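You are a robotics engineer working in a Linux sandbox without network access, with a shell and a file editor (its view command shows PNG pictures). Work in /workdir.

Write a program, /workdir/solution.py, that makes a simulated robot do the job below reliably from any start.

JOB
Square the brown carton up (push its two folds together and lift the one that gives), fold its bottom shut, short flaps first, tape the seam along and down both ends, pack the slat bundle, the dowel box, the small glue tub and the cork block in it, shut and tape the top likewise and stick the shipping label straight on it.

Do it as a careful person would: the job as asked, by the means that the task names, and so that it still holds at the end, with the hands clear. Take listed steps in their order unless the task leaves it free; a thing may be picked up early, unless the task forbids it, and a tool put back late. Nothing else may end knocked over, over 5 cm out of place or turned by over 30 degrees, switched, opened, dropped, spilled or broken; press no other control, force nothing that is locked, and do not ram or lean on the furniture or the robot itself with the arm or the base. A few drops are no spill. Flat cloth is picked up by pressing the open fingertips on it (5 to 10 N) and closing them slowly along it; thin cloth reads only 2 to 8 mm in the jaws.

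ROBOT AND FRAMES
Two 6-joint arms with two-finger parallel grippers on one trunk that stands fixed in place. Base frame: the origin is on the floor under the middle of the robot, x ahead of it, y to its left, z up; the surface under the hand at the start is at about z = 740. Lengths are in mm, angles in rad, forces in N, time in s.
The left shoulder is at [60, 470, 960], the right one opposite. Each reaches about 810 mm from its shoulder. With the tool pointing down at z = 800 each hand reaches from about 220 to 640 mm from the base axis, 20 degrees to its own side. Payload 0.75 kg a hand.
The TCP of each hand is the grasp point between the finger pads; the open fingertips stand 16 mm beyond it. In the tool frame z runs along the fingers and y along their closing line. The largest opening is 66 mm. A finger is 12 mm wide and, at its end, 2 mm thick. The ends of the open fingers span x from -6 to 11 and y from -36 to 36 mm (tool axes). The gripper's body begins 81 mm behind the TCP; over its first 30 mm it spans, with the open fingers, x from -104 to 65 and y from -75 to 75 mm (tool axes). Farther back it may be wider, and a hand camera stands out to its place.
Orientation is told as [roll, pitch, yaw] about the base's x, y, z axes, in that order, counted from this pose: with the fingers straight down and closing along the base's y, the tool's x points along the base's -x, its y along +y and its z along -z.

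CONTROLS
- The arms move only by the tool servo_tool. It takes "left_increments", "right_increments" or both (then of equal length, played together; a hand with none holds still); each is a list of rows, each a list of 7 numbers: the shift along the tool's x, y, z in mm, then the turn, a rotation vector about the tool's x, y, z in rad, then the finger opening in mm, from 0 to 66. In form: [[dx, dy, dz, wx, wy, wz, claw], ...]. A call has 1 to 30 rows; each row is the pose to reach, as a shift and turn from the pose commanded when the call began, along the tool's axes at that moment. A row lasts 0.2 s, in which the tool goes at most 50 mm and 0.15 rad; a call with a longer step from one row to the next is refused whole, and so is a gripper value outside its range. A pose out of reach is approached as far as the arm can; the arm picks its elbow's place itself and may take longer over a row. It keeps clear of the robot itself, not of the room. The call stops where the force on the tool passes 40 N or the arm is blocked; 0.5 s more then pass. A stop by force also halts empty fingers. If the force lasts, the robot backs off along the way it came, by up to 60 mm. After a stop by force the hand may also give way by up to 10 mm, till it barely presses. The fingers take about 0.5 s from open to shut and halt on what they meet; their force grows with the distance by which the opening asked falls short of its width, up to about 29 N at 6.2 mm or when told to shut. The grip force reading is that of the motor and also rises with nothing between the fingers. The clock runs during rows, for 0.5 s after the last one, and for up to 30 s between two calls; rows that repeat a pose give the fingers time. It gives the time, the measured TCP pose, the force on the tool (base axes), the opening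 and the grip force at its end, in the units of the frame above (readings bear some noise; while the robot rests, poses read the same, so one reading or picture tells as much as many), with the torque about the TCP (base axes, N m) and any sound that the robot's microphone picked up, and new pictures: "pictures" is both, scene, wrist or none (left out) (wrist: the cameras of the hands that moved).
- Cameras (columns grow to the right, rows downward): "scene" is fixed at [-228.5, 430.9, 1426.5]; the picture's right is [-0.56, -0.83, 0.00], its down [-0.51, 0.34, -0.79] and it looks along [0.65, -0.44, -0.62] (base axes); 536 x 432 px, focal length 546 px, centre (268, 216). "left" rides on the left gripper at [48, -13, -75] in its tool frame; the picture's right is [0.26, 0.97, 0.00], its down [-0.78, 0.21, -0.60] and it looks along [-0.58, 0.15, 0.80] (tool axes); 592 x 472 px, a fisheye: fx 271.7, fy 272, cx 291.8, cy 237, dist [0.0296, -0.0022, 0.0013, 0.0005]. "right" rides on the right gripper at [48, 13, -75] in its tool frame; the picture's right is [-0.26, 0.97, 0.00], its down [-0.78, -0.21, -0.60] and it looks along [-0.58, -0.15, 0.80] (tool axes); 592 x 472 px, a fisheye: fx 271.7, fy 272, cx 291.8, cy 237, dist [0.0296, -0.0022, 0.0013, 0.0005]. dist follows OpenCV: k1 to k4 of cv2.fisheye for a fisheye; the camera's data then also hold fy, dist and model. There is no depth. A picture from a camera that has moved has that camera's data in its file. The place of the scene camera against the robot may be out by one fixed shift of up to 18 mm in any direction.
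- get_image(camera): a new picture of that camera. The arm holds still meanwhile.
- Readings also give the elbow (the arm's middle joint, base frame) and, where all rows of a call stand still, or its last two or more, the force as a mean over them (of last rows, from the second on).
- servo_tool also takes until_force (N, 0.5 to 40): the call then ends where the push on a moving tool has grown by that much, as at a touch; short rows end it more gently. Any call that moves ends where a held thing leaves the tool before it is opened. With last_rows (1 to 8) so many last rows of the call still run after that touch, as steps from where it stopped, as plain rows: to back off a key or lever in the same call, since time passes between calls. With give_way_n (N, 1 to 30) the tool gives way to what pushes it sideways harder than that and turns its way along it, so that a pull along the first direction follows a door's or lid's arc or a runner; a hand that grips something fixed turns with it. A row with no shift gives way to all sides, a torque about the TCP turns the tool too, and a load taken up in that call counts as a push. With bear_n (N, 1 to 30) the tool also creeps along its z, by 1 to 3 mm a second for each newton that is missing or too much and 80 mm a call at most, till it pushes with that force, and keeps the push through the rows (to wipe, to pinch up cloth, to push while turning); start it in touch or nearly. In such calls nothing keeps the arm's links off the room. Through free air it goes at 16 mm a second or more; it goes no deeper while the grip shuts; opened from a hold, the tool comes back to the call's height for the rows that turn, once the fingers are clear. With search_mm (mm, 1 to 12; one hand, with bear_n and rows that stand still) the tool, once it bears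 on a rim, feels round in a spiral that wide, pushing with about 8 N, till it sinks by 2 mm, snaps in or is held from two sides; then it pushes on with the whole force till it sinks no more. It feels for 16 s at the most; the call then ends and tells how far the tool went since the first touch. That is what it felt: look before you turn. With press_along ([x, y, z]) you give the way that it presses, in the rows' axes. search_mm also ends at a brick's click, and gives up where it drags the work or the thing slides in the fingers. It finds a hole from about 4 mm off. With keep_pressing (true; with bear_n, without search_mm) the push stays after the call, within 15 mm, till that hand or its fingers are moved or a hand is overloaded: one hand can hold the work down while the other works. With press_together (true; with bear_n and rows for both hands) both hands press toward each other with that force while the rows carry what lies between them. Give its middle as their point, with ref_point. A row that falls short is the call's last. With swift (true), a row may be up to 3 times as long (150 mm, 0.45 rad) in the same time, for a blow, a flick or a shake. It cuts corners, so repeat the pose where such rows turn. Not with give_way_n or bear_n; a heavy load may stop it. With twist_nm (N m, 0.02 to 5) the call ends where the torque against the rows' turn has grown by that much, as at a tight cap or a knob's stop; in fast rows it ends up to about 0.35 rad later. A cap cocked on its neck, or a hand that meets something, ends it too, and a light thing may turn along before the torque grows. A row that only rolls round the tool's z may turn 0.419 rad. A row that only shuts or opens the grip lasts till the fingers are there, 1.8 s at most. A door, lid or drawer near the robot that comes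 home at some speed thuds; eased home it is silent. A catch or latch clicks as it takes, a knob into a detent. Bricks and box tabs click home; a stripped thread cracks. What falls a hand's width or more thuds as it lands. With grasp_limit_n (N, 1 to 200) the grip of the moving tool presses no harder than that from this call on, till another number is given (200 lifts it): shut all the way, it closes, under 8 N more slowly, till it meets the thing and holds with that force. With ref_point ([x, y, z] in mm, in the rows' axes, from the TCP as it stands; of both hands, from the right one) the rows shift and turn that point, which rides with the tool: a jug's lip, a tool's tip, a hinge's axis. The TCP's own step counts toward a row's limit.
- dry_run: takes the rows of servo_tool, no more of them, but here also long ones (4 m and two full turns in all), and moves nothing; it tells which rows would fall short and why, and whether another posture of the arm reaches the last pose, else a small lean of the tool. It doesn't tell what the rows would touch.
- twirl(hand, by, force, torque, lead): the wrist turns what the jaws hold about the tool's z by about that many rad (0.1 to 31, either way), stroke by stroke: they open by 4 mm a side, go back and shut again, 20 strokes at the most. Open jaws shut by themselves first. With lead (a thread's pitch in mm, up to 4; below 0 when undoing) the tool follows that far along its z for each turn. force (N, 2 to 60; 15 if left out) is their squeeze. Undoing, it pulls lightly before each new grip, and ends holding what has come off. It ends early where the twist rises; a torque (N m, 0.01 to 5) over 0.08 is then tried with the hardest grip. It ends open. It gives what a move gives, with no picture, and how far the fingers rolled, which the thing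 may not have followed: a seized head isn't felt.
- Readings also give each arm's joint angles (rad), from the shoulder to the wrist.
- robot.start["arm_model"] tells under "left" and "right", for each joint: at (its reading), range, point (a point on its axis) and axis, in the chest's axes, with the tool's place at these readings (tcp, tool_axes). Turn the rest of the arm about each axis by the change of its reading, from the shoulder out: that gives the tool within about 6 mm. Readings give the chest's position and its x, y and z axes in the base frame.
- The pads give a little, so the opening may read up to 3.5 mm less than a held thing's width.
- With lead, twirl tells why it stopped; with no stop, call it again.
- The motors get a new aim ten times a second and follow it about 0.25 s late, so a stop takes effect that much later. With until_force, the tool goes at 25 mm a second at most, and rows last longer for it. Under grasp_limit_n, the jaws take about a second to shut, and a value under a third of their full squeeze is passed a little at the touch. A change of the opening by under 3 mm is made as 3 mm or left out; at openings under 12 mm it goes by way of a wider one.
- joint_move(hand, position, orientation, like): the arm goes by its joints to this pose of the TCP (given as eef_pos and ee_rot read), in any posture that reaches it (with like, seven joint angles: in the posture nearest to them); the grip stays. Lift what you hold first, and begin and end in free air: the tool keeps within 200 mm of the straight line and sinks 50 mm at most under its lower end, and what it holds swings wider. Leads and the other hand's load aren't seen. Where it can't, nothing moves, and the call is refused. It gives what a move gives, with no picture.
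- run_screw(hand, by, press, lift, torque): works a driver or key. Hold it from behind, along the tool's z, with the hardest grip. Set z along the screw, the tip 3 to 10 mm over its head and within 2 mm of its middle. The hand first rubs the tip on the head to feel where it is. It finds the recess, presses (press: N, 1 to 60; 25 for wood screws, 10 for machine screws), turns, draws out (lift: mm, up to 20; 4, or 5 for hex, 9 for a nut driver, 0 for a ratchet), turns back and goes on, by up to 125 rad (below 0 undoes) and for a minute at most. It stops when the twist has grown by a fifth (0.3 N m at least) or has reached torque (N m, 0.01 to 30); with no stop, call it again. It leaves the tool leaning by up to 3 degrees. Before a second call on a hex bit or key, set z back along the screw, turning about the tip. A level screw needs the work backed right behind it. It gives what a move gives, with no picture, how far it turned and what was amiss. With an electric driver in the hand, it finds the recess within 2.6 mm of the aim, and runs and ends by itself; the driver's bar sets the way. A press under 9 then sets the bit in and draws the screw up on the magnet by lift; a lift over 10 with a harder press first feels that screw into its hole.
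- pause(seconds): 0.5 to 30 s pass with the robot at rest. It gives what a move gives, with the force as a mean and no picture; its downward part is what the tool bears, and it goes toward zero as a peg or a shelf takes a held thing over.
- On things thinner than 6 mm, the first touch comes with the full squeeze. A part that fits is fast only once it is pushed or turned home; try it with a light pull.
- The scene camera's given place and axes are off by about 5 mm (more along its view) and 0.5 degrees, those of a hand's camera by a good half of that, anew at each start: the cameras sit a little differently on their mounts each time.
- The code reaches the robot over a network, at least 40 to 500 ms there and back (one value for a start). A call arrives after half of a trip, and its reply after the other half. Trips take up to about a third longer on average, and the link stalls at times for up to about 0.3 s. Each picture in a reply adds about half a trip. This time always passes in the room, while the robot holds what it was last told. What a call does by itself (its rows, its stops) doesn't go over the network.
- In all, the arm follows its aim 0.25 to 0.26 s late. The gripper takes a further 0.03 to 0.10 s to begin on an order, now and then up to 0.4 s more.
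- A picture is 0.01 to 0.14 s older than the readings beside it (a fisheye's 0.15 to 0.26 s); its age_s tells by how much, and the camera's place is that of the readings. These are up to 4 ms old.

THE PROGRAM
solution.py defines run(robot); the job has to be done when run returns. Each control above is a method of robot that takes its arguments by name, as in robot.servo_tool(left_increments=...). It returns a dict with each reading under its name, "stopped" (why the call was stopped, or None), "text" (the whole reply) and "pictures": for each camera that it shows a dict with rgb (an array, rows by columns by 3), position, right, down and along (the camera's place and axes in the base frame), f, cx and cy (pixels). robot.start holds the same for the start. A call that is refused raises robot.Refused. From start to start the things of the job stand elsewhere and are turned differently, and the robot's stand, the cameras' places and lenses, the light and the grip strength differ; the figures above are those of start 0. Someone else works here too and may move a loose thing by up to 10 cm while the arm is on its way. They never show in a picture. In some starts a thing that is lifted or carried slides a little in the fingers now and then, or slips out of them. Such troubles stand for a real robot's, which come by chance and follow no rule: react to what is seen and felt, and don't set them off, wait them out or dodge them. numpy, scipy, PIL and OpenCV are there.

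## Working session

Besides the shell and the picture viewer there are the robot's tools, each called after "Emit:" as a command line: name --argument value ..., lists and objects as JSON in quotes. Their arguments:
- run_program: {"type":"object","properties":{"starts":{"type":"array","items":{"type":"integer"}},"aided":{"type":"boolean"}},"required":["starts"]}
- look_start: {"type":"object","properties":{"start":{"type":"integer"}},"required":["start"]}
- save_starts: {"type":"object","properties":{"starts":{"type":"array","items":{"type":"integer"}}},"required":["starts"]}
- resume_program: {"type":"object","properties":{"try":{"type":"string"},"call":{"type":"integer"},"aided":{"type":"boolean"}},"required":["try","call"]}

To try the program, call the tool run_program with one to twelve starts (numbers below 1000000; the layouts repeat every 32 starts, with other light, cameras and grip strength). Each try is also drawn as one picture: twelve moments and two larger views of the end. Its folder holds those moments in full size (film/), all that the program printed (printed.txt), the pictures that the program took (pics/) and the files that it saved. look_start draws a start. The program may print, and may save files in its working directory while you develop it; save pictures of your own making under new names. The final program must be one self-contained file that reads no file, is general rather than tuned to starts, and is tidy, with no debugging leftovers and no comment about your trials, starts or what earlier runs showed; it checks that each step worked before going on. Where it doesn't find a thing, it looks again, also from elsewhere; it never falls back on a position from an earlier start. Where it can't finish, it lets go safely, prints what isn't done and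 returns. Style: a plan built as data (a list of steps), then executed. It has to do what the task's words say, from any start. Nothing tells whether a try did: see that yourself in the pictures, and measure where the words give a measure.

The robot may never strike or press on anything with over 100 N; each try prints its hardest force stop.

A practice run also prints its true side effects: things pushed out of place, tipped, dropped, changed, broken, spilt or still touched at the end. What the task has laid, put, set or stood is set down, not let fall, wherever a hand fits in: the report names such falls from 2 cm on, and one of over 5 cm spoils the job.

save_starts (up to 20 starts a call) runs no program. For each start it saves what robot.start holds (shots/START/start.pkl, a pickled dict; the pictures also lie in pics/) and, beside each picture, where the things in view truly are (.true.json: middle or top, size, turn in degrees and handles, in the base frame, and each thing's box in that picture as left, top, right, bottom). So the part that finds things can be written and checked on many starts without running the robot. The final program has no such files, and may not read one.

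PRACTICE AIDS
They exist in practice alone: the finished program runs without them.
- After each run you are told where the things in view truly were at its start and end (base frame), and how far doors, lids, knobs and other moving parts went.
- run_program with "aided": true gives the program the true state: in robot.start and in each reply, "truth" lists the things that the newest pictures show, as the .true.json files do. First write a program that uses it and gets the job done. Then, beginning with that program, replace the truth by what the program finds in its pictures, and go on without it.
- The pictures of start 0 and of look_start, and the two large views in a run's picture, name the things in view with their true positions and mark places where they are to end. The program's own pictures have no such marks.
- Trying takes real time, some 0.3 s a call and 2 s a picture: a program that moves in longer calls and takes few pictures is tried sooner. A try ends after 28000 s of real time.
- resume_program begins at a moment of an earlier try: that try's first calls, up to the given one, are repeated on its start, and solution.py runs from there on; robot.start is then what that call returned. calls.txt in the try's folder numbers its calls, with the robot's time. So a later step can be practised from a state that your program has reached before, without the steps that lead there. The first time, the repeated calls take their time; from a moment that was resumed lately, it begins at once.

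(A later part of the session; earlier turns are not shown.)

```bash
cd /workdir; wc -l src/*; cat src/i_steps.py
```

```text
   132 src/a_geom.py
   302 src/b_robot.py
   120 src/c_view.py
   188 src/d_plan.py
    98 src/e_things.py
   303 src/f_moves.py
   282 src/g_sight.py
   146 src/h_state.py
   897 src/i_steps.py
    71 src/j_main.py
  2539 total


# ---------------------------------------------------------------- steps

WORK_PLACE = planar(392, -65, -33)
PACK_PLACE = planar(388, 28, -26)
SURVEY = [(0.77, -0.03, 1.59, -0.14, 0.86, 0.88), (1.37, -0.2, 2.03, -1.02, 1.28, -1.73),
          (-0.17, 0.7, 0.85, 0.93, 1.87, -1.22), (-0.09, 0.35, 1.66, 1.17, 1.0, -1.04),
          (-0.44, -0.2, 2.4, 1.33, 1.08, -1.23), (-0.15, 0.55, 1.68, 1.53, 1.42, 1.19),
          (0.7, 0.15, 1.98, 1.29, -0.57, 2.6), (0.45, 0.1, 2.22, -1.01, -0.53, 2.23),
          (0.6, 0.45, 1.1, 0, 1.4, 0.6), (0.85, 0.3, 1.3, 0, 1.6, 0.85), (0, 0.45, 1.1, 0, 1.45, 0),
          (0, 0.1, 1.55, 0, 1.55, 0)]

# For each item: its place along the carton and toward its front, the height of what lies below, the grip's offset.
SLOTS = dict(slat=(-42, 0, 0, 36), dowel=(42, 26, 0, 10), tub=(-42, 36, 30, 0), cork=(42, 26, 34, 10))


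def survey(job):
    """Looks around from many postures, which shows both how the arms truly stand and where the things are."""
    robot, views = job.robot, []
    for arm in robot.arms:
        robot.jump(arm, HOME)
    for roll in (0, 0.6, -0.6):
        for posture in (*SURVEY, HOME):
            robot.swing({arm: [arm.limited(posture + roll * np.eye(6)[5], 0.25)] for arm in robot.arms}, hold=3)
            views += [job.look(arm) for arm in robot.arms]
        views.append(job.look())
        if calibrate(robot, views) > 150 and job.find_all(views):
            return
        views.clear()
    raise Failure("not all things are to be seen")


def reach(job, options, cartons=(), without=None, enough=20.0, least=-2.0):
    """Chooses a path for each arm and takes the hands to their first waypoints; gives the numbers of the paths."""
    robot = job.robot
    idle = [arm for arm in robot.arms if arm not in options]
    scenes = [job.scene(carton, without) for carton in cartons or [job.carton]]
    margin, picks = choose(options, scenes, *idle, enough=enough)
    print("  pick", round(margin, 1), *[f"{a.name[0]}{v[0]}" for a, v in (picks or {}).items()])  #dev
    if margin < float(os.environ.get('EX', -2)): explain(options, scenes, *idle)  #dev
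    require(margin > least, "the hands cannot get there")
    for arm, (number, postures) in picks.items():
        opening = options[arm][number][0][1]
        if opening < arm.opening:
            robot.go(arm, opening)
        travel(robot, arm, postures[0], job.scene())
        if opening > arm.opening:
            robot.go(arm, opening)
    robot.settle(*picks, within=3)
    return {arm: number for arm, (number, _) in picks.items()}


def enter(job, arm, paths, **how):
    """Takes one hand to the start of the best of these paths, and gives that path."""
    return paths[reach(job, {arm: paths}, **how)[arm]]


def approach(job, ways, **how):
    """Takes the hands to the carton, looks at it again and gives their paths for where it is now.

    For a carton, ways gives the paths that are open to each arm and the states that it goes through.
    """
    for _ in range(4):
        planned = job.carton
        numbers = reach(job, *ways(planned), **how)
        if near(job.observe().T, planned.T):
            options = ways(job.carton)[0]
            return {arm: options[arm][number] for arm, number in numbers.items()}
    raise Failure("the carton does not stay in its place")


def margin_of(job, options, cartons=(None,), without=None, enough=20.0):
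    return choose(options, [job.scene(carton, without) for carton in cartons], enough=enough)[0]


def near(A, B, distance=14, angle=5):
    return max(gap(A, B) / vec(distance, angle)) < 1


def park(job, *arms):
    for arm in arms or job.robot.arms:
        if abs(arm.q - HOME).max() > 0.1:
            travel(job.robot, arm, HOME, job.scene())


def part(paths, first, last=None):
    return {arm: path[first:last] for arm, path in paths.items()}


def withdraw(robot, arm, distance=60, way=None):
    """Ends a push and draws the hand back, or the given way, as far as the arm easily can."""
    way = -arm.aim[:3, 2] if way is None else way
    poses = (shift(d * way) @ arm.aim for d in np.linspace(distance, 8, 8))
    with contextlib.suppress(Refusal):
        robot.go(arm, 0 * Z, next((T for T in poses if continued(arm, arm.q, T) is not None), arm.aim), step=15, hold=1)


def watch(job, arm, target, distance=330, side=None):
    """Points the hand's camera at the target from this side, or else from the shoulder's, if the arm can."""
    paths = watch_paths(arm, target, distance, arm.shoulder - target if side is None else side)
    if arm not in job.held and choose({arm: paths}, [job.scene()], job.robot.other(arm))[0] > 10:
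        enter(job, arm, paths)
        job.robot.go(arm, arm.aim)


def sides_of(T):
    return [upright(T, T[2, 3]) @ turn(Z, angle) for angle in (0, 180)]


def room_for(job, name, T):
    return Solids([job.carton.hull(), *job.boxes(name)]).distance(balls_of(name, T))


def tip_back(job, arm, name):
    """Pushes an item that has fallen on its side over, toward where there is more room."""
    side = max(sides_of(job.things[name]), key=lambda T: room_for(job, name, T @ shift(45 * Y)))
    edge = side @ shift(0, -SIZES[name][2] / 2, SIZES[name][1] / 2)
    paths = poke_paths(edge, ((-25, 45, 0), (-25, -10, 0), (40, -10, 0), (25, 45, 0)))
    job.robot.go(arm, *enter(job, arm, paths, without=name, enough=10), step=8, hold=2)
    job.things[name] = upright(side @ shift(45 * Y), TABLE + LOOKS[name][0])


def upend_gun(job):
    """Turns the overturned gun back. In a light grip it pivots between the pads, and a firm one locks it."""
    robot, right, T = job.robot, job.robot.right, job.things["gun"]
    spots = [planar(*T[:2, 3], yaw, T[2, 3]) @ shift(y * Y) for yaw in (0, 20, -20, 40, -40) for y in (0, 40, -40)]
    spot = max(spots, key=lambda spot: min(
        room_for(job, "gun", spot), 8,
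        *(margin_of(job, {right: paths}, without="gun") for paths in (gun_paths(spot), upending_paths(T, spot)))))
    path = enter(job, right, upending_paths(T, spot), without="gun", enough=10)
    if job.spot("gun", job.glance(right)) and near(job.things["gun"], T) and descend(job, right, "gun", path[:2]):
        for force, waypoints in ((8, path[2:5]), (200, path[5:-3]), (8, path[-3:])):
            robot.go(right, 0.0, hold=8, grasp_limit_n=force)
            robot.go(right, *waypoints, step=10, hold=2)
        robot.go(right, 44.0, hold=3, grasp_limit_n=200)
        job.things["gun"] = spot
    withdraw(robot, right, 70, Z)


def locate(job, arm, name):
    """Where a thing lies now, flat on the table; if it is not seen at once, the hand goes to look for it."""
    for n, aside in enumerate([0 * X, 0 * X, *(rot(Z, angle) @ (120 * X) for angle in (0, 120, 240))]):
        if n:
            watch(job, arm, job.things[name][:3, 3] + aside)
        if job.spot(name, job.glance(arm), anywhere=n > 1):
            if job.things[name][2, 2] > 0.5:
                return job.things[name]
            if name == "gun":
                upend_gun(job)
            else:
                tip_back(job, arm, name)
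    raise Failure(f"the {name} is not seen lying on the table")


def off_edge(job, way):
    """The shift along this way that keeps the work clear of the table's edge."""
    return shift(np.clip(job.edge - 285, 0, 36) * way)


def at_work(job, height=HEIGHT / 2 + FLAP):
    return off_edge(job, X - 0.6 * Y) @ shift(0, 0, TABLE + height) @ WORK_PLACE


def at_packing(job):
    T = off_edge(job, (X + Y) / 2) @ shift(0, 0, TABLE + HEIGHT / 2 + 2) @ PACK_PLACE
    return Carton(T, 90, [0] * 4 + [90] * 4)


def work_room(job):
    """Balls that fill the room on the table in which the carton is going to stand."""
    balls = box_balls(vec(LENGTH + 14, WIDTH + 14, 40))
    return np.concatenate([placed(upright(T, TABLE + 20), balls) for T in (at_work(job), at_packing(job).T)])


def free_spot(job, name, taken, middle, yaws, rating):
    """A pose for the thing on the table, away from all else and from the taken balls, that is rated well."""
    T, balls = job.things[name], balls_of(name, np.eye(4))
    solids, spots = Solids([job.carton.hull(), *job.boxes(name)]), []
    for x, y, _ in ground_grid(middle, (160, 240), 25).reshape(-1, 3):
        if x > max(335, job.edge + 40) and cv2.pointPolygonTest(job.ground, (x, y), True) > 25:
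            for spot in (planar(x, y, yaw, T[2, 3]) for yaw in yaws):
                room = min(solids.distance(placed(spot, balls)), Solids(boxes_of(name, spot)).distance(taken), 45)
                spots.append((room - norm(vec(x, y) - middle) / 12, room, spot))
    rated = ((min(room - 15, rating(spot)), spot) for _, room, spot in sorted(spots, key=lambda s: -s[0])[:50])
    margin, spot = max(rated, key=lambda r: r[0], default=(-np.inf, None))
    print('  spot', name, round(margin, 1), spot is not None and (spot[:2, 3].round(), round(heading(spot[:, 0]))))  #dev
    require(margin > -10, f"there is no free spot for the {name}")
    return spot


def grasp_margin(job, name, T, lean, askew):
    return margin_of(job, {job.robot.left: grasp_paths(name, T, lean, askew)}, without=name, enough=8) - askew / 4


def move_item(job, name, taken):
    """Puts an item where it is out of the way and can be taken the way it is packed."""
    arm = job.robot.left
    T = locate(job, arm, name)
    lean, askew = max(itertools.product(LEANS, (0, 13, 19, 26)), key=lambda style: grasp_margin(job, name, T, *style))
    print('  style', lean, askew)  #dev
    spot = free_spot(job, name, taken, (470, 380), range(0, 180, 45),
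                     lambda T: min(grasp_margin(job, name, T, lean, 0), packing_margin(job, name, T, 0)))
    pick(job, arm, name, lambda T: grasp_paths(name, T, lean, askew), top_hold(name, lean))
    set_down(job, arm, grasp_paths(name, shift(0, 0, 2) @ spot, lean, 0))
    locate(job, arm, name)


def drag_in(job, name):
    """Drags an item by its top toward the left shoulder if it is too far away to be gripped; tells whether it tried."""
    arm, T = job.robot.left, job.things[name]
    if max(grasp_margin(job, name, T, lean, 13) for lean in LEANS) > -2:
        return False
    side = max(sides_of(T), key=lambda T: (arm.shoulder - T[:3, 3]) @ T[:3, 1])
    free = itertools.takewhile(lambda way: room_for(job, name, side @ shift(way * Y)) > 20, range(20, 101, 20))
    way = max(free, default=0)
    stops = (0, 40, 0), (0, 8, 0), (0, 0, 0), (0, 0, 7), (way, 0, 7), (way, 0, 0), (way, 40, 0)
    paths = poke_paths(side @ shift(0, -12, SIZES[name][2] / 2), stops)
    print('  drag', name, way, round(margin_of(job, {arm: paths}, without=name), 1))  #dev
    if not way or margin_of(job, {arm: paths}, without=name) < 0:
        return False
    path = enter(job, arm, paths, without=name, enough=10)
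    if job.spot(name, job.glance(arm)) and near(job.things[name], T):
        job.robot.go(arm, path[1], step=8, hold=2)
        job.robot.settle(arm)
        job.robot.go(arm, *path[2:], step=6, hold=2)
        job.things[name] = side @ shift(way * Y)
    return True


def bring_near(job, name):
    """Sees to it that an item lies where it can be taken the way it is packed."""
    for _ in range(3):
        if packing_margin(job, name, locate(job, job.robot.left, name), 13) > 2:
            break
        if not drag_in(job, name):
            move_item(job, name, work_room(job))


def packing_margin(job, name, T, askew):
    paths = grasp_paths(name, T, PACK_LEAN, askew, SLOTS[name][3])
    return margin_of(job, {job.robot.left: paths}, [at_packing(job)], name, enough=8)


def in_the_way(job, name, balls, margin):
    return name in job.things and Solids(boxes_of(name, job.things[name])).distance(balls) < margin


def keep_room(job):
    """Looks whether an item has come to lie where the carton is going to stand, and moves it away."""
    views = job.glance(*job.robot.arms)
    for name in SIZES:
        if job.spot(name, views) and in_the_way(job, name, work_room(job), 2):
            move_item(job, name, work_room(job))


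def make_room(job):
    """Moves what lies where the carton is going to stand, or where the hands must get at its folds."""
    right = job.robot.right
    if job.carton.corner > 7:
        return
    grounds = [swivelled(ground_of(job.carton), share) for share in (0, 0.5, 1)]
    hands = [hand_balls(*on_fold(T, 2, (0, 0), 10)[:2]) for T in grounds for on_fold in (on_low_fold, on_high_fold)]
    sweeps = [placed(T @ shift(0, -67, 10), box_balls(vec(241, 370, 24))) for T in grounds if not near(T, grounds[0])]
    taken = np.concatenate([work_room(job) + (0, 0, 0, 12), *hands, *sweeps])
    leaning = hand_balls(*on_low_fold(grounds[-1], 90, (0, 0), up=-10)[:2])

    def gun_margin(T):
        standing, drifted = (Carton(at_work(job) @ drift, 90) for drift in (np.eye(4), planar(8, -12, -5)))
        return min(margin_of(job, {right: gun_paths(T)}, [carton], "gun", 10) + leeway
                   for carton, leeway in ((job.carton, 0), (standing, 0), (drifted, 5)))

    for name in SIZES:
        if in_the_way(job, name, taken, 8):
            move_item(job, name, np.r_[taken, leaning])
    if in_the_way(job, "gun", taken, 8) or gun_margin(job.things["gun"]) < 5:
        before_label = placed(job.things["feeder"], np.array([(0, -130, 0, 40)]))
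        spot = free_spot(job, "gun", np.r_[taken, before_label], (540, -350), range(-45, 46, 15), gun_margin)
        take_gun(job)
        set_down(job, right, gun_paths(spot))
        require(near(locate(job, right, "gun"), spot, 25, 15), "the gun is not where it was meant to lie")
    park(job)


def squeeze(job, force):
    inward = ground_of(job.carton)[:3, 1]
    job.robot.move(dict(zip(job.robot.arms, ([-force * inward - 7 * Z], [force * inward]))), hold=4)


def clamp(job, paths, height):
    """Pushes the folds together, the right fingertip at this height over the table; tells whether they are held."""
    robot, inward = job.robot, ground_of(job.carton)[:3, 1]
    (left, low), (right, high) = ((arm, paths[arm][1][0]) for arm in robot.arms)
    robot.move({left: [shift(0, 0, 14) @ low], right: [shift(0, 0, 5) @ high]}, step=12, hold=2)
    robot.settle(left, right)
    robot.move({left: [(low, -7 * Z)], right: [(shift(0, 0, -10) @ high, -4 * Z)]}, step=4, hold=4)
    print('  touch', round(left.now[2, 3] - low[2, 3], 1), round(right.now[2, 3] - high[2, 3] + 9.2, 1))  #dev
    require(left.now[2, 3] < low[2, 3] + 5 and right.now[2, 3] < high[2, 3] - 2, "a hand does not reach the table")
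    level = right.now[2, 3] + height
    start = shift(0, 0, level - high[2, 3]) @ high
    robot.go(right, (start, 0 * Z), shift(16 * inward) @ start, step=5, hold=2)
    for _ in range(3):
        if abs(level - right.now[2, 3]) > 0.4:
            robot.go(right, shift((level - right.now[2, 3]) * Z + inward) @ right.aim, hold=1)
< truncated lines 316-575 >
... holds both long flaps down."""
    robot, angles = job.robot, np.linspace(max(job.carton.flaps[0] - 13, 0), 90, 10)
    left, right = robot.arms
    if job.carton.shut:
        look_at_tape(job)
        return

    def ways(carton):
        return ({left: back_flap_paths(carton.folded(90, angles[0]), angles)},
                [carton.folded(90, a, 90) for a in (*angles[[0, 0]], *angles, 90, 90)])

    paths = approach(job, ways)
    paths[right] = [right.push - push * (1, 1, 0) for _, _, push in paths[left]]
    robot.move(paths, step=7, hold=2)
    withdraw(robot, right)
    outcomes = (job.carton.folded(90, *angles) for angles in ((90, 90), (90, 50), (50, 90), (50, 50), (13, 50)))
    require(job.observe(*outcomes, flaps=(3, 0, 3, 0)).shut, "the long flaps do not stay down")


def descend(job, arm, name, path):
    """Goes down a path to a thing; tells whether that has stayed in its place and nothing was in the way."""
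    T = job.things[name]
    for waypoint in path[1:]:
        job.robot.go(arm, waypoint, step=12, hold=2)
        if arm.now[2, 3] > arm.aim[2, 3] + 12:
            return False
        job.robot.settle(arm)
        if waypoint is not path[-1] and job.spot(name, job.glance(arm)) and gap(job.things[name], T)[0] > 12:
            return False
    return True


def pick(job, arm, name, ways, hold):
    """Takes a thing up; ways gives the paths down to it, and hold is the tool's pose in the thing's axes."""
    robot = job.robot
    for _ in range(7):
        if arm in job.held:
            return
        T = locate(job, arm, name)
        path = enter(job, arm, ways(T), without=name, enough=10)
        if not job.spot(name, job.glance(arm)) or not near(job.things[name], T):
            continue
        path = [(job.things[name] @ inv(T) @ tool, opening) for tool, opening in path]
        if descend(job, arm, name, path):
            job.homes.setdefault(name, job.things[name])
            robot.go(arm, 0.0, hold=6, grasp_limit_n=SQUEEZES[name])
            print('  grip', name, arm.width, arm.squeeze, (arm.now - arm.aim)[:3, 3].round(1))  #dev
            job.take(arm, name, inv(hold), path)
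            with contextlib.suppress(Slip):
                if abs(arm.width - GRIP_WIDTHS[name]) < 7:
                    robot.go(arm, path[1][0], path[0][0], step=10, hold=1)
                    continue
            job.let_go(arm, path[0][1])
        robot.go(arm, path[0])
    raise Failure(f"the {name} does not stay in the hand")


def set_down(job, arm, paths, opening=None):
    """Lowers what the hand holds along one of these paths, lets go of it and returns the way it came."""
    robot = job.robot
    path = enter(job, arm, [[(T, 0.0) for T, _ in path] for path in paths], enough=10, least=-8)
    slid = path[-1][0][:3, :3] @ (job.first_grips[arm] @ inv(job.see_grip(arm)))[:3, 3]
    poses = [shift(slid) @ T for T, _ in path]
    try:
        robot.go(arm, *poses[:-1], step=15, hold=2)
        robot.settle(arm)
        robot.go(arm, poses[-1], step=6, hold=2)
    except Slip:
        poses = [T for T in poses if T[2, 3] > arm.now[2, 3]] + [arm.now]
    print('  down', I(slid), '|', I((arm.now - arm.aim)[:3, 3]))  #dev
    job.let_go(arm, opening or paths[0][0][1])
    robot.go(arm, *poses[-2::-1], step=15, hold=1, grasp_limit_n=200)


def put_back(job):
    """Sets what the hands hold down where they took it."""
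    for arm, (name, _) in list(job.held.items()):
        set_down(job, arm, [job.ways_back[arm]])
        if name in job.things:
            locate(job, arm, name)


def take_gun(job):
    pick(job, job.robot.right, "gun", gun_paths, GUN_HOLD)


def pin(job):
    """The left hand pins the shut carton to the table, out of the gun's way."""
    left = job.robot.left
    job.robot.go(left, *approach(job, lambda carton: ({left: pin_paths(carton)}, ()))[left], step=8, hold=1)


def roller_path(job, *places):
    """The waypoints for these places of the roller; they undo as much of the gun's droop as the arm's reach allows."""
    right = job.robot.right
    for undone in (0.85, 0.6, 0.3, 0.0):
        path = [roller_at(job.carton, job.held[right][1], undone, *place) for place in places]
        if all(any(ease(right, q) > 3 for q in right.postures(T)) for T, _, _ in path):
            break
    return path


def guide_roller(job, *places):
    """Takes the gun's roller through these places; gives what is heard meanwhile."""
    robot, right = job.robot, job.robot.right
    robot.heard = ""
    robot.go(right, *roller_path(job, *places), step=5, hold=3)
    if not right.push.any():
        robot.settle(right, within=3)
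    'DRY' in globals() or print('  s', I(places[-1]), '|', I((right.now - right.aim)[:3, 3] @ job.carton.T[:3, :3]), right.width, robot.heard.replace('heard: ', ' '))  #dev
    return robot.heard


def lay_tape(job, start, end, push, places):
    """Presses tape on from one place of the roller to another, harder each time until it is heard to unroll."""
    start, end, push = vec(*start), vec(*end), vec(*push)
    off, heard = np.r_[-12 * unit(push), 0], ""
    for force in (push, 1.25 * push, 1.5 * push):
        guide_roller(job, start + off)
        job.observe()
        job.see_grip(job.robot.right)
        guide_roller(job, start + off)
        heard += guide_roller(job, start, (*start, *force), (*end, *force))
        guide_roller(job, end, end + off)
        if heard.count("rip") >= job.bare[places].sum():
            break
    if heard.count("rip") - heard.count("snap") >= job.bare[places].sum():
        job.bare[places] = False
    return "rip" in heard


def tape_seam(job):
    """Tapes up the far wall, along the seam and down the near wall, and tips the gun onto its blade."""
    robot, bare = job.robot, job.bare.copy()
    left, right = robot.arms
    if not bare.any():
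        return
    take_gun(job)
    if not left.push.any():
        pin(job)
    enter(job, right, [roller_path(job, (145, -8, -9), (130, 72, 0), (35, 59, 10))])
    lay_tape(job, (126, -8, -9), (126, 40, -9), (-10, 0), np.s_[:2])
    guide_roller(job, (134, 72, 0))
    unrolled = lay_tape(job, (94, 59, 8), (28, 59, 10), (0, -14), np.s_[2:5])
    require(unrolled or not bare[2:5].all(), "the tape does not take on the flaps")
    withdraw(robot, left)
    pin(job)
    lay_tape(job, (28, 59, 10), (-106, 59, 12), (0, -14), np.s_[5:9])
    guide_roller(job, (-134, 68, 45))
    lay_tape(job, (-126, 42, 67), (-126, 0, 67), (8, 0), np.s_[9:])
    guide_roller(job, (-126, 2, 67), (-126, 2, 67, 8))
    cut = any("snap" in guide_roller(job, (-126, 2, tilt, force)) for tilt, force in ((46, 8), (40, 10), (34, 13)))
    robot.go(right, *roller_path(job, (-150, 0, 40), (-145, 85, 36), (60, 120, 10)), step=12)
    withdraw(robot, left)
    require(cut or not bare.all(), "the tape is not cut")


def look_at_tape(job):
    """Looks at the seam from both ends and notes where it is still bare; on the shaded walls hearing counts too."""
    job.bare[2:9] = True
    for aside in (0, 0.6, -0.6):
        for arm, x in zip(job.robot.arms, (-1, 1)):
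            watch(job, arm, apply(job.carton.T, (x * LENGTH / 2, 0, 30)), 260, job.carton.T[:3, :3] @ (x, aside, 0))
        carton = job.observe()
        contrast = tape_contrast(job.views, carton)
        print('  tape', I(contrast))  #dev
        job.bare &= contrast < TAPE_TRACK[:, 2]
        if not job.bare.any():
            break


def check_tape(job):
    look_at_tape(job)
    require(not job.bare.any(), "the tape does not cover the whole seam")


def turn_over(job):
    """Lifts the carton between both hands, rolls it over and sets it on its bottom at the packing place."""
    air, goal = planar(420, 0, -24, TABLE + 220), shift(0, 0, 1) @ at_packing(job).T @ turn(Y, 180)

    def course(T, sense):
        rolls = [air @ turn(Y, sense * angle, -30 * Z) for angle in range(0, 181, 30)]
        return [blend(shift(0, 0, 40) @ T, air, 0.2), *rolls, shift(0, 0, 50) @ goal, goal]

    if job.carton.flaps[4] < 45:
        clasp(job, course, (1, -1))
    require(job.carton.flaps[4] > 45, "the carton has not turned over")


def seen_inside(job, name):
    """Whether the item is seen in the carton, below its rim, at once or from another side."""
    (height, parts), carton = LOOKS[name], job.carton
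    for arm in (None, *job.robot.arms):
        if arm:
            watch(job, arm, carton.T[:3, 3] + 60 * Z, 260)
        views, guesses = job.glance(*job.robot.arms), [job.things[name]]
        for below in (5, 37):
            guesses += search(views, (height + below, parts), carton.T, np.arange(-82.5, 91, 7.5), carton.boxes())
        fits = [fit_thing(views, name, T, STOWED, carton.boxes()) for T in guesses]
        print('  in', name, *[f'{share:.2f}' + '*' * (not carton.holds(T, 36)) for _, share, T in fits])  #dev
        if any(share > 0.42 and carton.holds(T, 36) for _, share, T in fits):
            return True
    return False


def pack(job, name):
    left, offset = job.robot.left, SLOTS[name][3]
    park(job, job.robot.right)
    if left in job.held or not job.carton.holds(job.things[name], 120):
        if left not in job.held:
            bring_near(job, name)
        pick(job, left, name, lambda T: grasp_paths(name, T, PACK_LEAN, 13, offset), top_hold(name, PACK_LEAN, offset))
        path = approach(job, lambda carton: ({left: [stow_path(carton, name, *SLOTS[name])]}, ()), least=-8)[left]
        set_down(job, left, [path], min(left.width + 14, 66.0))
        peek(job, name)  #dev
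    outside = not seen_inside(job, name) and job.spot(name, job.glance(*job.robot.arms), anywhere=True)
    require(not outside, f"the {name} is not in the carton")
    del job.things[name]


def label_places(carton):
    return [carton.T @ planar(0, -34, yaw, HEIGHT / 2 + 2) for yaw in (90, -90)]


def pinch_label(job, T, hold):
    """Lifts the label at this pose by its end; if the fingers also meet the feeder's bar, they go farther out."""
    robot, right = job.robot, job.robot.right
    robot.go(right, label_paths(T, [hold])[0][0], step=10, hold=2)
    robot.settle(right)
    for out in (0, 7, 14, 21):
        path = label_paths(T @ shift(0, -out, 0), [hold])[0]
        robot.go(right, path[1], step=10, hold=2)
        robot.settle(right)
        robot.go(right, 0.0, hold=5)
        print('  pinch', out, right.width)  #dev
        if right.width < 2:
            job.take(right, "label", inv(hold), path[:0:-1])
            robot.go(right, path[2], step=6, hold=2)
            return
        robot.go(right, path[1], hold=3)
    robot.go(right, path[0], step=10)


def take_label(job):
    """Takes the label off its feeder, whose place is best known from the first look around."""
    right, T = job.robot.right, job.things["feeder"]
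    holds = [hold for hold in label_holds()
             if any(margin_of(job, {right: label_paths(place, [hold])}) > 6 for place in label_places(job.carton))]
    for deeper in (0, 5, 5, 10, 10, 0):
        if right in job.held:
            park(job, right)
            dark, seen = colour_misses(job.glance(right), boxes_of("label", T), ["white"], ())
            print('  feeder', dark, seen)  #dev
            if dark[0] >= 0.5 * seen[0]:
                return
            job.let_go(right, 26.0)
        T = T if near(locate(job, right, "feeder"), T) else job.things["feeder"]
        hold = holds[reach(job, {right: label_paths(T, holds)}, without="feeder", enough=10)[right]]
        if not job.spot("feeder", job.glance(right)) or near(job.things["feeder"], T):
            job.things["feeder"] = T
            pinch_label(job, T @ shift(0, deeper, 0), hold)
    raise Failure("the label does not come off the feeder")


def see_label(job, T):
    """The pose of the label, if it is seen lying level near T."""
    views = job.glance(*job.robot.arms, balls=arm_balls)
    guesses = [T, *search(views, (T[2, 3] - TABLE, LOOKS["label"][1]), T, np.arange(-84, 91, 6), job.boxes())]
    _, share, seen = best(fit_thing(views, "label", guess, STOWED) for guess in guesses if gap(guess, T)[0] < 110)
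    print('  label', round(share, 2), I((inv(T) @ seen)[:3, 3]), I(np.degrees(rotvec(inv(T) @ seen))))  #dev
    return upright(seen, T[2, 3]) if share > 0.42 else None


def tack_label(job):
    """Lines the label up just above its place and lays it on; the left hand tacks it down before the right lets go."""
    robot = job.robot
    left, right = robot.arms

    def ways(carton):
        return {right: [[(T, 0.0) for T, _ in path[::-1]] for place in label_places(carton)
                        for path in label_paths(shift(0, 0, 6) @ place, [inv(job.held[right][1])])]}, ()

    watch(job, left, job.carton.T[:3, 3], 380)
    for last in (False, False, True):
        _, (down, _), (out, _) = approach(job, ways)[right]
        robot.go(right, shift(0, 0, 25) @ down, step=10, hold=2)
        robot.settle(right)
        meant = right.aim @ job.held[right][1]
        seen = see_label(job, meant)
        if last or seen is None or near(seen, meant, 6, 2):
            break
        job.hold(right, "label", inv(right.aim) @ seen)
    robot.go(right, down, step=5, hold=2)
    right.cargo = right.cargo[:0]
    tack = enter(job, left, press_paths(shift(0, 0, -31) @ meant, [(0, 25)]))
    robot.go(left, *tack[:4], step=6, hold=2)
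    job.let_go(right, (shift(0, 0, 6) @ down, 12.0))
    robot.go(right, shift(0, 0, 7) @ out, step=6)
    withdraw(robot, right, 40)
    robot.go(left, *tack[4:], step=6)


def press_label(job):
    robot, spots = job.robot, list(itertools.product((-18, 18), range(-44, 45, 22)))
    left, right = robot.arms
    watch(job, right, job.carton.T[:3, 3], 430)
    robot.move(approach(job, lambda carton: ({left: press_paths(label_places(carton)[1], spots)}, ())), step=8)
    withdraw(robot, left)
    peek(job, 'label')  #dev
    place = label_places(job.observe())[1]
    seen = see_label(job, place)
    require(seen is not None and near(seen, place, 25, 8), "the label is not straight on the carton")


def return_gun(job):
    """Puts the gun where it lay at first, having pushed the carton away from there."""
    robot, right, home = job.robot, job.robot.right, job.homes["gun"]
    put_back(job)
    if near(locate(job, right, "gun"), home, 25, 20):
        return
    goal = at_work(job, job.carton.T[2, 3] - TABLE) @ shift(0, 140, 0)

    def ways(carton):
        cartons = [carton.changed(T=blend(carton.T, goal, t)) for t in (0, 0, 0, 1)]
        return {right: shove_paths(cartons)}, cartons

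    needed = np.r_[balls_of("gun", home), hand_balls(home @ GUN_HOLD, 44)]
    if Solids([job.carton.hull()]).distance(needed) < 25 and not near(job.carton.T, goal, 50, 90):
        robot.move(approach(job, ways), step=10)
        withdraw(robot, right)
        job.observe(job.carton.changed(T=goal))
    take_gun(job)
    set_down(job, right, gun_paths(home))
    require(near(locate(job, right, "gun"), home, 25, 20), "the gun is not in its place")
```

```bash
cd /workdir; sed -n 314,578p src/i_steps.py
```

```text
    def ways(carton):
        grounds = [swivelled(ground_of(carton), share) for share in (0, 0, 0.33, 0.67, 1, 1)]
        return dict(zip(robot.arms, swivel_paths(grounds[1:-1]))), [lying(ground, 2) for ground in grounds]

    for _ in range(3):
        if job.carton.corner > 7 or near(swivelled(ground_of(job.carton)), ground_of(job.carton)):
            return
        paths = approach(job, ways)
        ground = ground_of(job.carton) @ shift(8 * Y)
        turns = [swivelled(ground, share) @ inv(ground) for share in np.linspace(0, clamp(job, paths, 6), 5)]
        robot.move({arm: [(T @ arm.aim, T[:3, :3] @ arm.push) for T in turns] for arm in robot.arms}, step=8, hold=3)
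        robot.move({arm: [0 * Z, *(turns[-1] @ T for T, _, _ in paths[arm][1::-1])] for arm in robot.arms}, step=10)
        job.observe(lying(turns[-1] @ ground, 2), lying(ground, 2))


def break_open(job, paths):
    """Pushes the folds together and lifts the right one, which gives only if it is pushed between its two boards."""
    robot, right, ground = job.robot, job.robot.right, ground_of(job.carton) @ shift(8 * Y)
    if clamp(job, paths, 8):
        robot.go(right, shift(0, 0, 24) @ right.aim, step=4, hold=1)
        for force in (18, 23):
            squeeze(job, force - 3)
            squeeze(job, force)
            if job.observe(lying(ground, 12), lying(ground @ turn(X, -4, LENGTH / 2 * Y), 2), corner=3).corner > 7:
                return True
        squeeze(job, 9)
        robot.go(right, shift(0, 0, -22) @ right.aim, step=4)
    robot.move({arm: [0 * Z, paths[arm][1], paths[arm][0]] for arm in robot.arms}, step=10)
    return False


def square_up(job):
    """Opens the lying carton well past square, since its creases spring back. Meanwhile it slides to the right."""
    robot = job.robot
    left, right = robot.arms
    if job.carton.corner > 75:
        return
    flat = job.carton.corner < 7
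    angles = [a for a in (20, 32, 45, 55, 63, 73, 83, 92, 105, 117, 129, 140) if a > job.carton.corner + 5]

    def ways(carton, slide):
        ground = ground_of(carton)
        stages = [(ground, 2 if flat else carton.corner)]
        stages += [(ground @ shift(0, 8 - np.interp(a, (max(angles[0], 63), 92), (0, slide)), 0), a) for a in angles]
        cartons = [lying(*stage) for stage in (stages[0], *stages)]
        cartons += [lying(stages[-1][0], angle) for angle in (120, 104, 104, 95, 88, 84)]
        return dict(zip(robot.arms, squaring_paths(stages))), cartons

    slide = max((130, 170, 90, 210, 50, 0),
                key=lambda slide: margin_of(job, *ways(job.carton, slide)) - abs(slide - 130 * flat) / 20)
    print('  slide', slide)  #dev
    for _ in range(5):
        paths = approach(job, lambda carton: ways(carton, slide))
        end = ground_of(ways(job.carton, slide)[1][-1])
        if not flat:
            robot.move(part(paths, 0, 2), step=10, hold=2)
            robot.settle(left, right)
        if not flat or break_open(job, paths):
            break
        job.observe(lying(ground_of(job.carton), 2))
    else:
        raise Failure("the fold does not give")
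    job.mishaps = [*(lying(end, corner) for corner in (84, 2, 20, 40, 62)), lying(ground_of(job.carton), 2)]
    last = len(paths[left]) - 3
    robot.move(part(paths, 2, last), step=7, hold=2)
    robot.move({left: [0 * Z], right: [-16 * Z + 2 * end[:3, 1]]}, hold=2)
    rel(job, '95', left, right)  #dev
    robot.go(left, *paths[left][last:], step=15)
    robot.go(right, *paths[right][last:-6], step=8, hold=6)
    robot.go(right, *paths[right][-6:], step=7, hold=2)
    require(job.observe(*job.mishaps, corner=7).corner > 75, "the carton springs back")


def stand_up(job):
    """Stands the lying carton on its top flaps at the work place."""
    if job.carton.T[2, 2] < 0.5:
        stages = ((0.15, 70), (0.4, 100), (0.7, 90), (1, 45), (1, 2))
        carry(job, [shift(0, 0, height) @ blend(job.carton.T, at_work(job), t) for t, height in stages], bend=14)


def carry(job, poses, bend=0):
    """Pinches a long flap with the hand that is better placed and takes the carton through these poses."""
    robot = job.robot

    def ways(carton, arm):
        cartons = [carton.changed(T=T) for T in (carton.T, carton.T, *poses, poses[-1])]
        return {arm: pinch_paths(cartons[1:-1], bend)}, cartons

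    arm = max(robot.arms, key=lambda arm: margin_of(job, *ways(job.carton, arm)))
    park(job, robot.other(arm))
    path = approach(job, lambda carton: ways(carton, arm))[arm]
    job.mishaps = [job.carton, job.carton.changed(T=poses[-1])]
    robot.go(arm, path[0], path[1][0], step=15, hold=2)
    robot.go(arm, 0.0, hold=4)
    arm.load = (0.05, 0 * Z)
    robot.go(arm, *path[2:-2], step=14, hold=2)
    grip = inv(job.observe(job.carton.changed(T=poses[-2]), spread=ALOFT).T) @ arm.aim
    robot.go(arm, poses[-2] @ grip, step=10)
    robot.go(arm, poses[-1] @ grip, step=8, hold=2)
    arm.load = (0.0, 0 * Z)
    robot.go(arm, path[-1][1], hold=3)
    withdraw(robot, arm, 70)
    job.observe(job.carton.changed(T=poses[-1]))
    job.mishaps = []


def clasp(job, course, senses=(0,)):
    """Squeezes the carton between both hands, if they can get there, and takes it along course(pose, sense).

    A sense other than 0 is one in which the carton may roll over on its way.
    """
    robot = job.robot

    def ways(carton, sense):
        poses = [carton.T, *course(carton.T, sense)]
        cartons = [carton.changed(T=T) for T in (poses[0], *poses, poses[-1])]
        styles = itertools.product(((0.08, 0.04), (0.12, 0), (0.09, 0.1)), (90, 105, 120, 75, -90))
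        options = {arm: [squeeze_path(cartons, arm.side, 0.0, (0.7, aside)) for aside in (0, 0.3, -0.3)]
                   for arm in robot.arms}
        if sense:
            options[robot.right] = [squeeze_path(cartons, -1, 32.0, slant, -sense * roll) for slant, roll in styles]
        return options, cartons

    margin, sense = max((margin_of(job, *ways(job.carton, sense)), sense) for sense in senses)
    print('  clasp', round(margin, 1))  #dev
    if margin < -2:
        return
    paths = approach(job, lambda carton: ways(carton, sense), enough=12)
    end = ways(job.carton, sense)[1][-1]
    job.mishaps = [end if end.T[2, 2] > 0 else end.turned_over().turned_round(), job.carton]
    robot.move({arm: [path[0], path[1][0], *np.linspace(0 * Z, path[1][2], 8)] for arm, path in paths.items()},
               step=6, hold=2)
    robot.move(part(paths, 2, -1), step=10, hold=2)
    robot.move({arm: [*np.linspace(arm.push, 0 * Z, 8), path[-1]] for arm, path in paths.items()}, step=8, hold=1)
    for arm in robot.arms:
        withdraw(robot, arm, way=unit(0.7 * Z - arm.aim[:3, 2]))
    job.observe(*job.mishaps)
    job.mishaps = []


def slide_to_work(job):
    """Moves the standing carton to the work place: by a flap, or by its walls if the flaps lean over it."""
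    goal = at_work(job, job.carton.T[2, 3] - TABLE)
    if near(job.carton.T, goal):
        return
    if job.carton.trapped:
        clasp(job, lambda T, _: [shift(0, 0, 4) @ blend(T, goal, t) for t in (0, 0.5, 1)] + [goal])
    else:
        carry(job, [blend(job.carton.T, goal, t) for t in (0.5, 1)])
        require(near(job.carton.T, goal, 25, 8), "the carton is not at the work place")


def spread_long_flaps(job):
    """Bends both long flaps outward, against each other, if one leans so far in that it bars an upright short flap."""
    robot = job.robot
    for last in (-20, -28, -36):
        if job.carton.flaps[[0, 2]].max() < 3 or job.carton.flaps[[1, 3]].min() > 20:
            return

        def ways(carton):
            angles = [np.linspace(carton.flaps[i], last, 5) for i in (0, 2)]
            states = [carton.folded(carton.flaps[1], *both, carton.flaps[3]) for both in zip(*angles)]
            states = states[:1] * 2 + states
            options = {arm: spread_paths(carton, i, own) for arm, i, own in zip(robot.arms, (0, 2), angles)}
            return options, states + states[::-1]

        paths = approach(job, ways)
        robot.move(part(paths, 0, 7), step=7)
        robot.call("pause", seconds=10)
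        robot.move(part(paths, 7), step=7)
        job.observe(job.carton.folded(job.carton.flaps[1], 0, 0, job.carton.flaps[3]), flaps=(6, 0, 6, 0))


def fold_short_flaps(job):
    """Creases both short flaps; the right hand stays on the far one."""
    robot, angles = job.robot, np.linspace(0, 93, 9)
    left, right = robot.arms
    if job.carton.trapped:
        return
    job.bare[:] = True

    def ways(carton):
        carton = carton.changed(corner=90)
        return ({left: short_flap_paths(carton, 3, angles), right: short_flap_paths(carton, 1, angles)},
                [carton.folded(angle) for angle in (0, 0, *angles)])

    paths = approach(job, ways)
    robot.move(paths, step=7)
    robot.call("pause", seconds=15)
    robot.go(left, *paths[left][-2:-5:-1], (paths[left][-5][0], 0 * Z), backed(paths[left][-5], 40), step=10, hold=1)
    carton = job.carton.changed(corner=np.clip(job.carton.corner, 87, 93))
    flaps = job.observe(carton.folded(94, *carton.flaps[[0, 2]], 55), flaps=(3, 25, 3, 25)).flaps
    require(flaps[1] > 75 and flaps[3] > 30, "the short flaps are not folded")


def lever(job, i):
    """Tips a long flap over the short ones with the left hand; gives a function that takes the hand away again."""
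    robot, left = job.robot, job.robot.left

    def ways(carton):
        angles = [0] * 7 + [35] * 4 + [20] * 2 + [8] * 4
        return {left: lever_paths(carton, i)}, [carton.folded(90, *(angle, -5)[::1 - i]) for angle in angles]

    path, hinge = approach(job, ways)[left], job.carton.hinge(i)
    robot.go(left, *path[:-6], step=6, hold=2)

    def leave():
        moved = job.carton.hinge(i) @ inv(hinge)
        robot.go(left, *((moved @ T, *rest) for T, *rest in path[-6:]), step=7)

    return leave


def tuck_front_flap(job):
    """Bends the front flap a little over the far short flap, if the carton's skew lets that rise into its way."""
    if job.carton.corner > 89 and job.carton.flaps[2] < 12 and not job.carton.trapped:
        leave = lever(job, 2)
        job.robot.call("pause", seconds=15)
        job.observe(job.carton.folded(96, job.carton.flaps[0], 38))
        leave()
        job.observe(job.carton.folded(96, job.carton.flaps[0], 13, 68), flaps=(3, 3, 8, 10))


def fold_front_flap(job):
    """Folds the front flap and holds it down; meanwhile the tipped back flap keeps the short flaps from rising."""
    robot = job.robot
    left, right = robot.arms
    if job.carton.shut:
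        return
    leave = None if job.carton.trapped else lever(job, 0)
    if leave:
        withdraw(robot, right, 40)
        outcomes = (job.carton.folded(far, back, job.carton.flaps[2], 92) for far, back in ((88, 33), (55, 5)))
        require(job.observe(*outcomes, flaps=(4, 3, 3, 0)).flaps[0] > 18, "the back flap does not tip over")
    angles = np.linspace(job.carton.flaps[2], 90, 10)

    def ways(carton):
        return {right: front_flap_paths(carton, angles)}, [carton.folded(90, 35, a) for a in (*angles[[0, 0]], *angles)]

    path = approach(job, ways)[right]
    robot.move({right: path, left: [left.push - bool(leave) * push * (1, 1, 0) for _, _, push in path]}, step=7)
    robot.go(right, -22 * Z)
    outcomes = (job.carton.folded(90, job.carton.flaps[0], angle) for angle in (90, angles[0]))
    require(job.observe(*outcomes, flaps=(3, 0, 3, 0)).flaps[2] > 75, "the front flap does not go down")
    if leave:
        leave()
        job.carton = job.carton.folded(90, 13, 90)


def fold_back_flap(job):
    """Folds the back flap; then the left hand holds both long flaps down."""
    robot, angles = job.robot, np.linspace(max(job.carton.flaps[0] - 13, 0), 90, 10)
    left, right = robot.arms
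    if job.carton.shut:
        look_at_tape(job)
        return

    def ways(carton):
        return ({left: back_flap_paths(carton.folded(90, angles[0]), angles)},
                [carton.folded(90, a, 90) for a in (*angles[[0, 0]], *angles, 90, 90)])

    paths = approach(job, ways)
    paths[right] = [right.push - push * (1, 1, 0) for _, _, push in paths[left]]
    robot.move(paths, step=7, hold=2)
    withdraw(robot, right)
```

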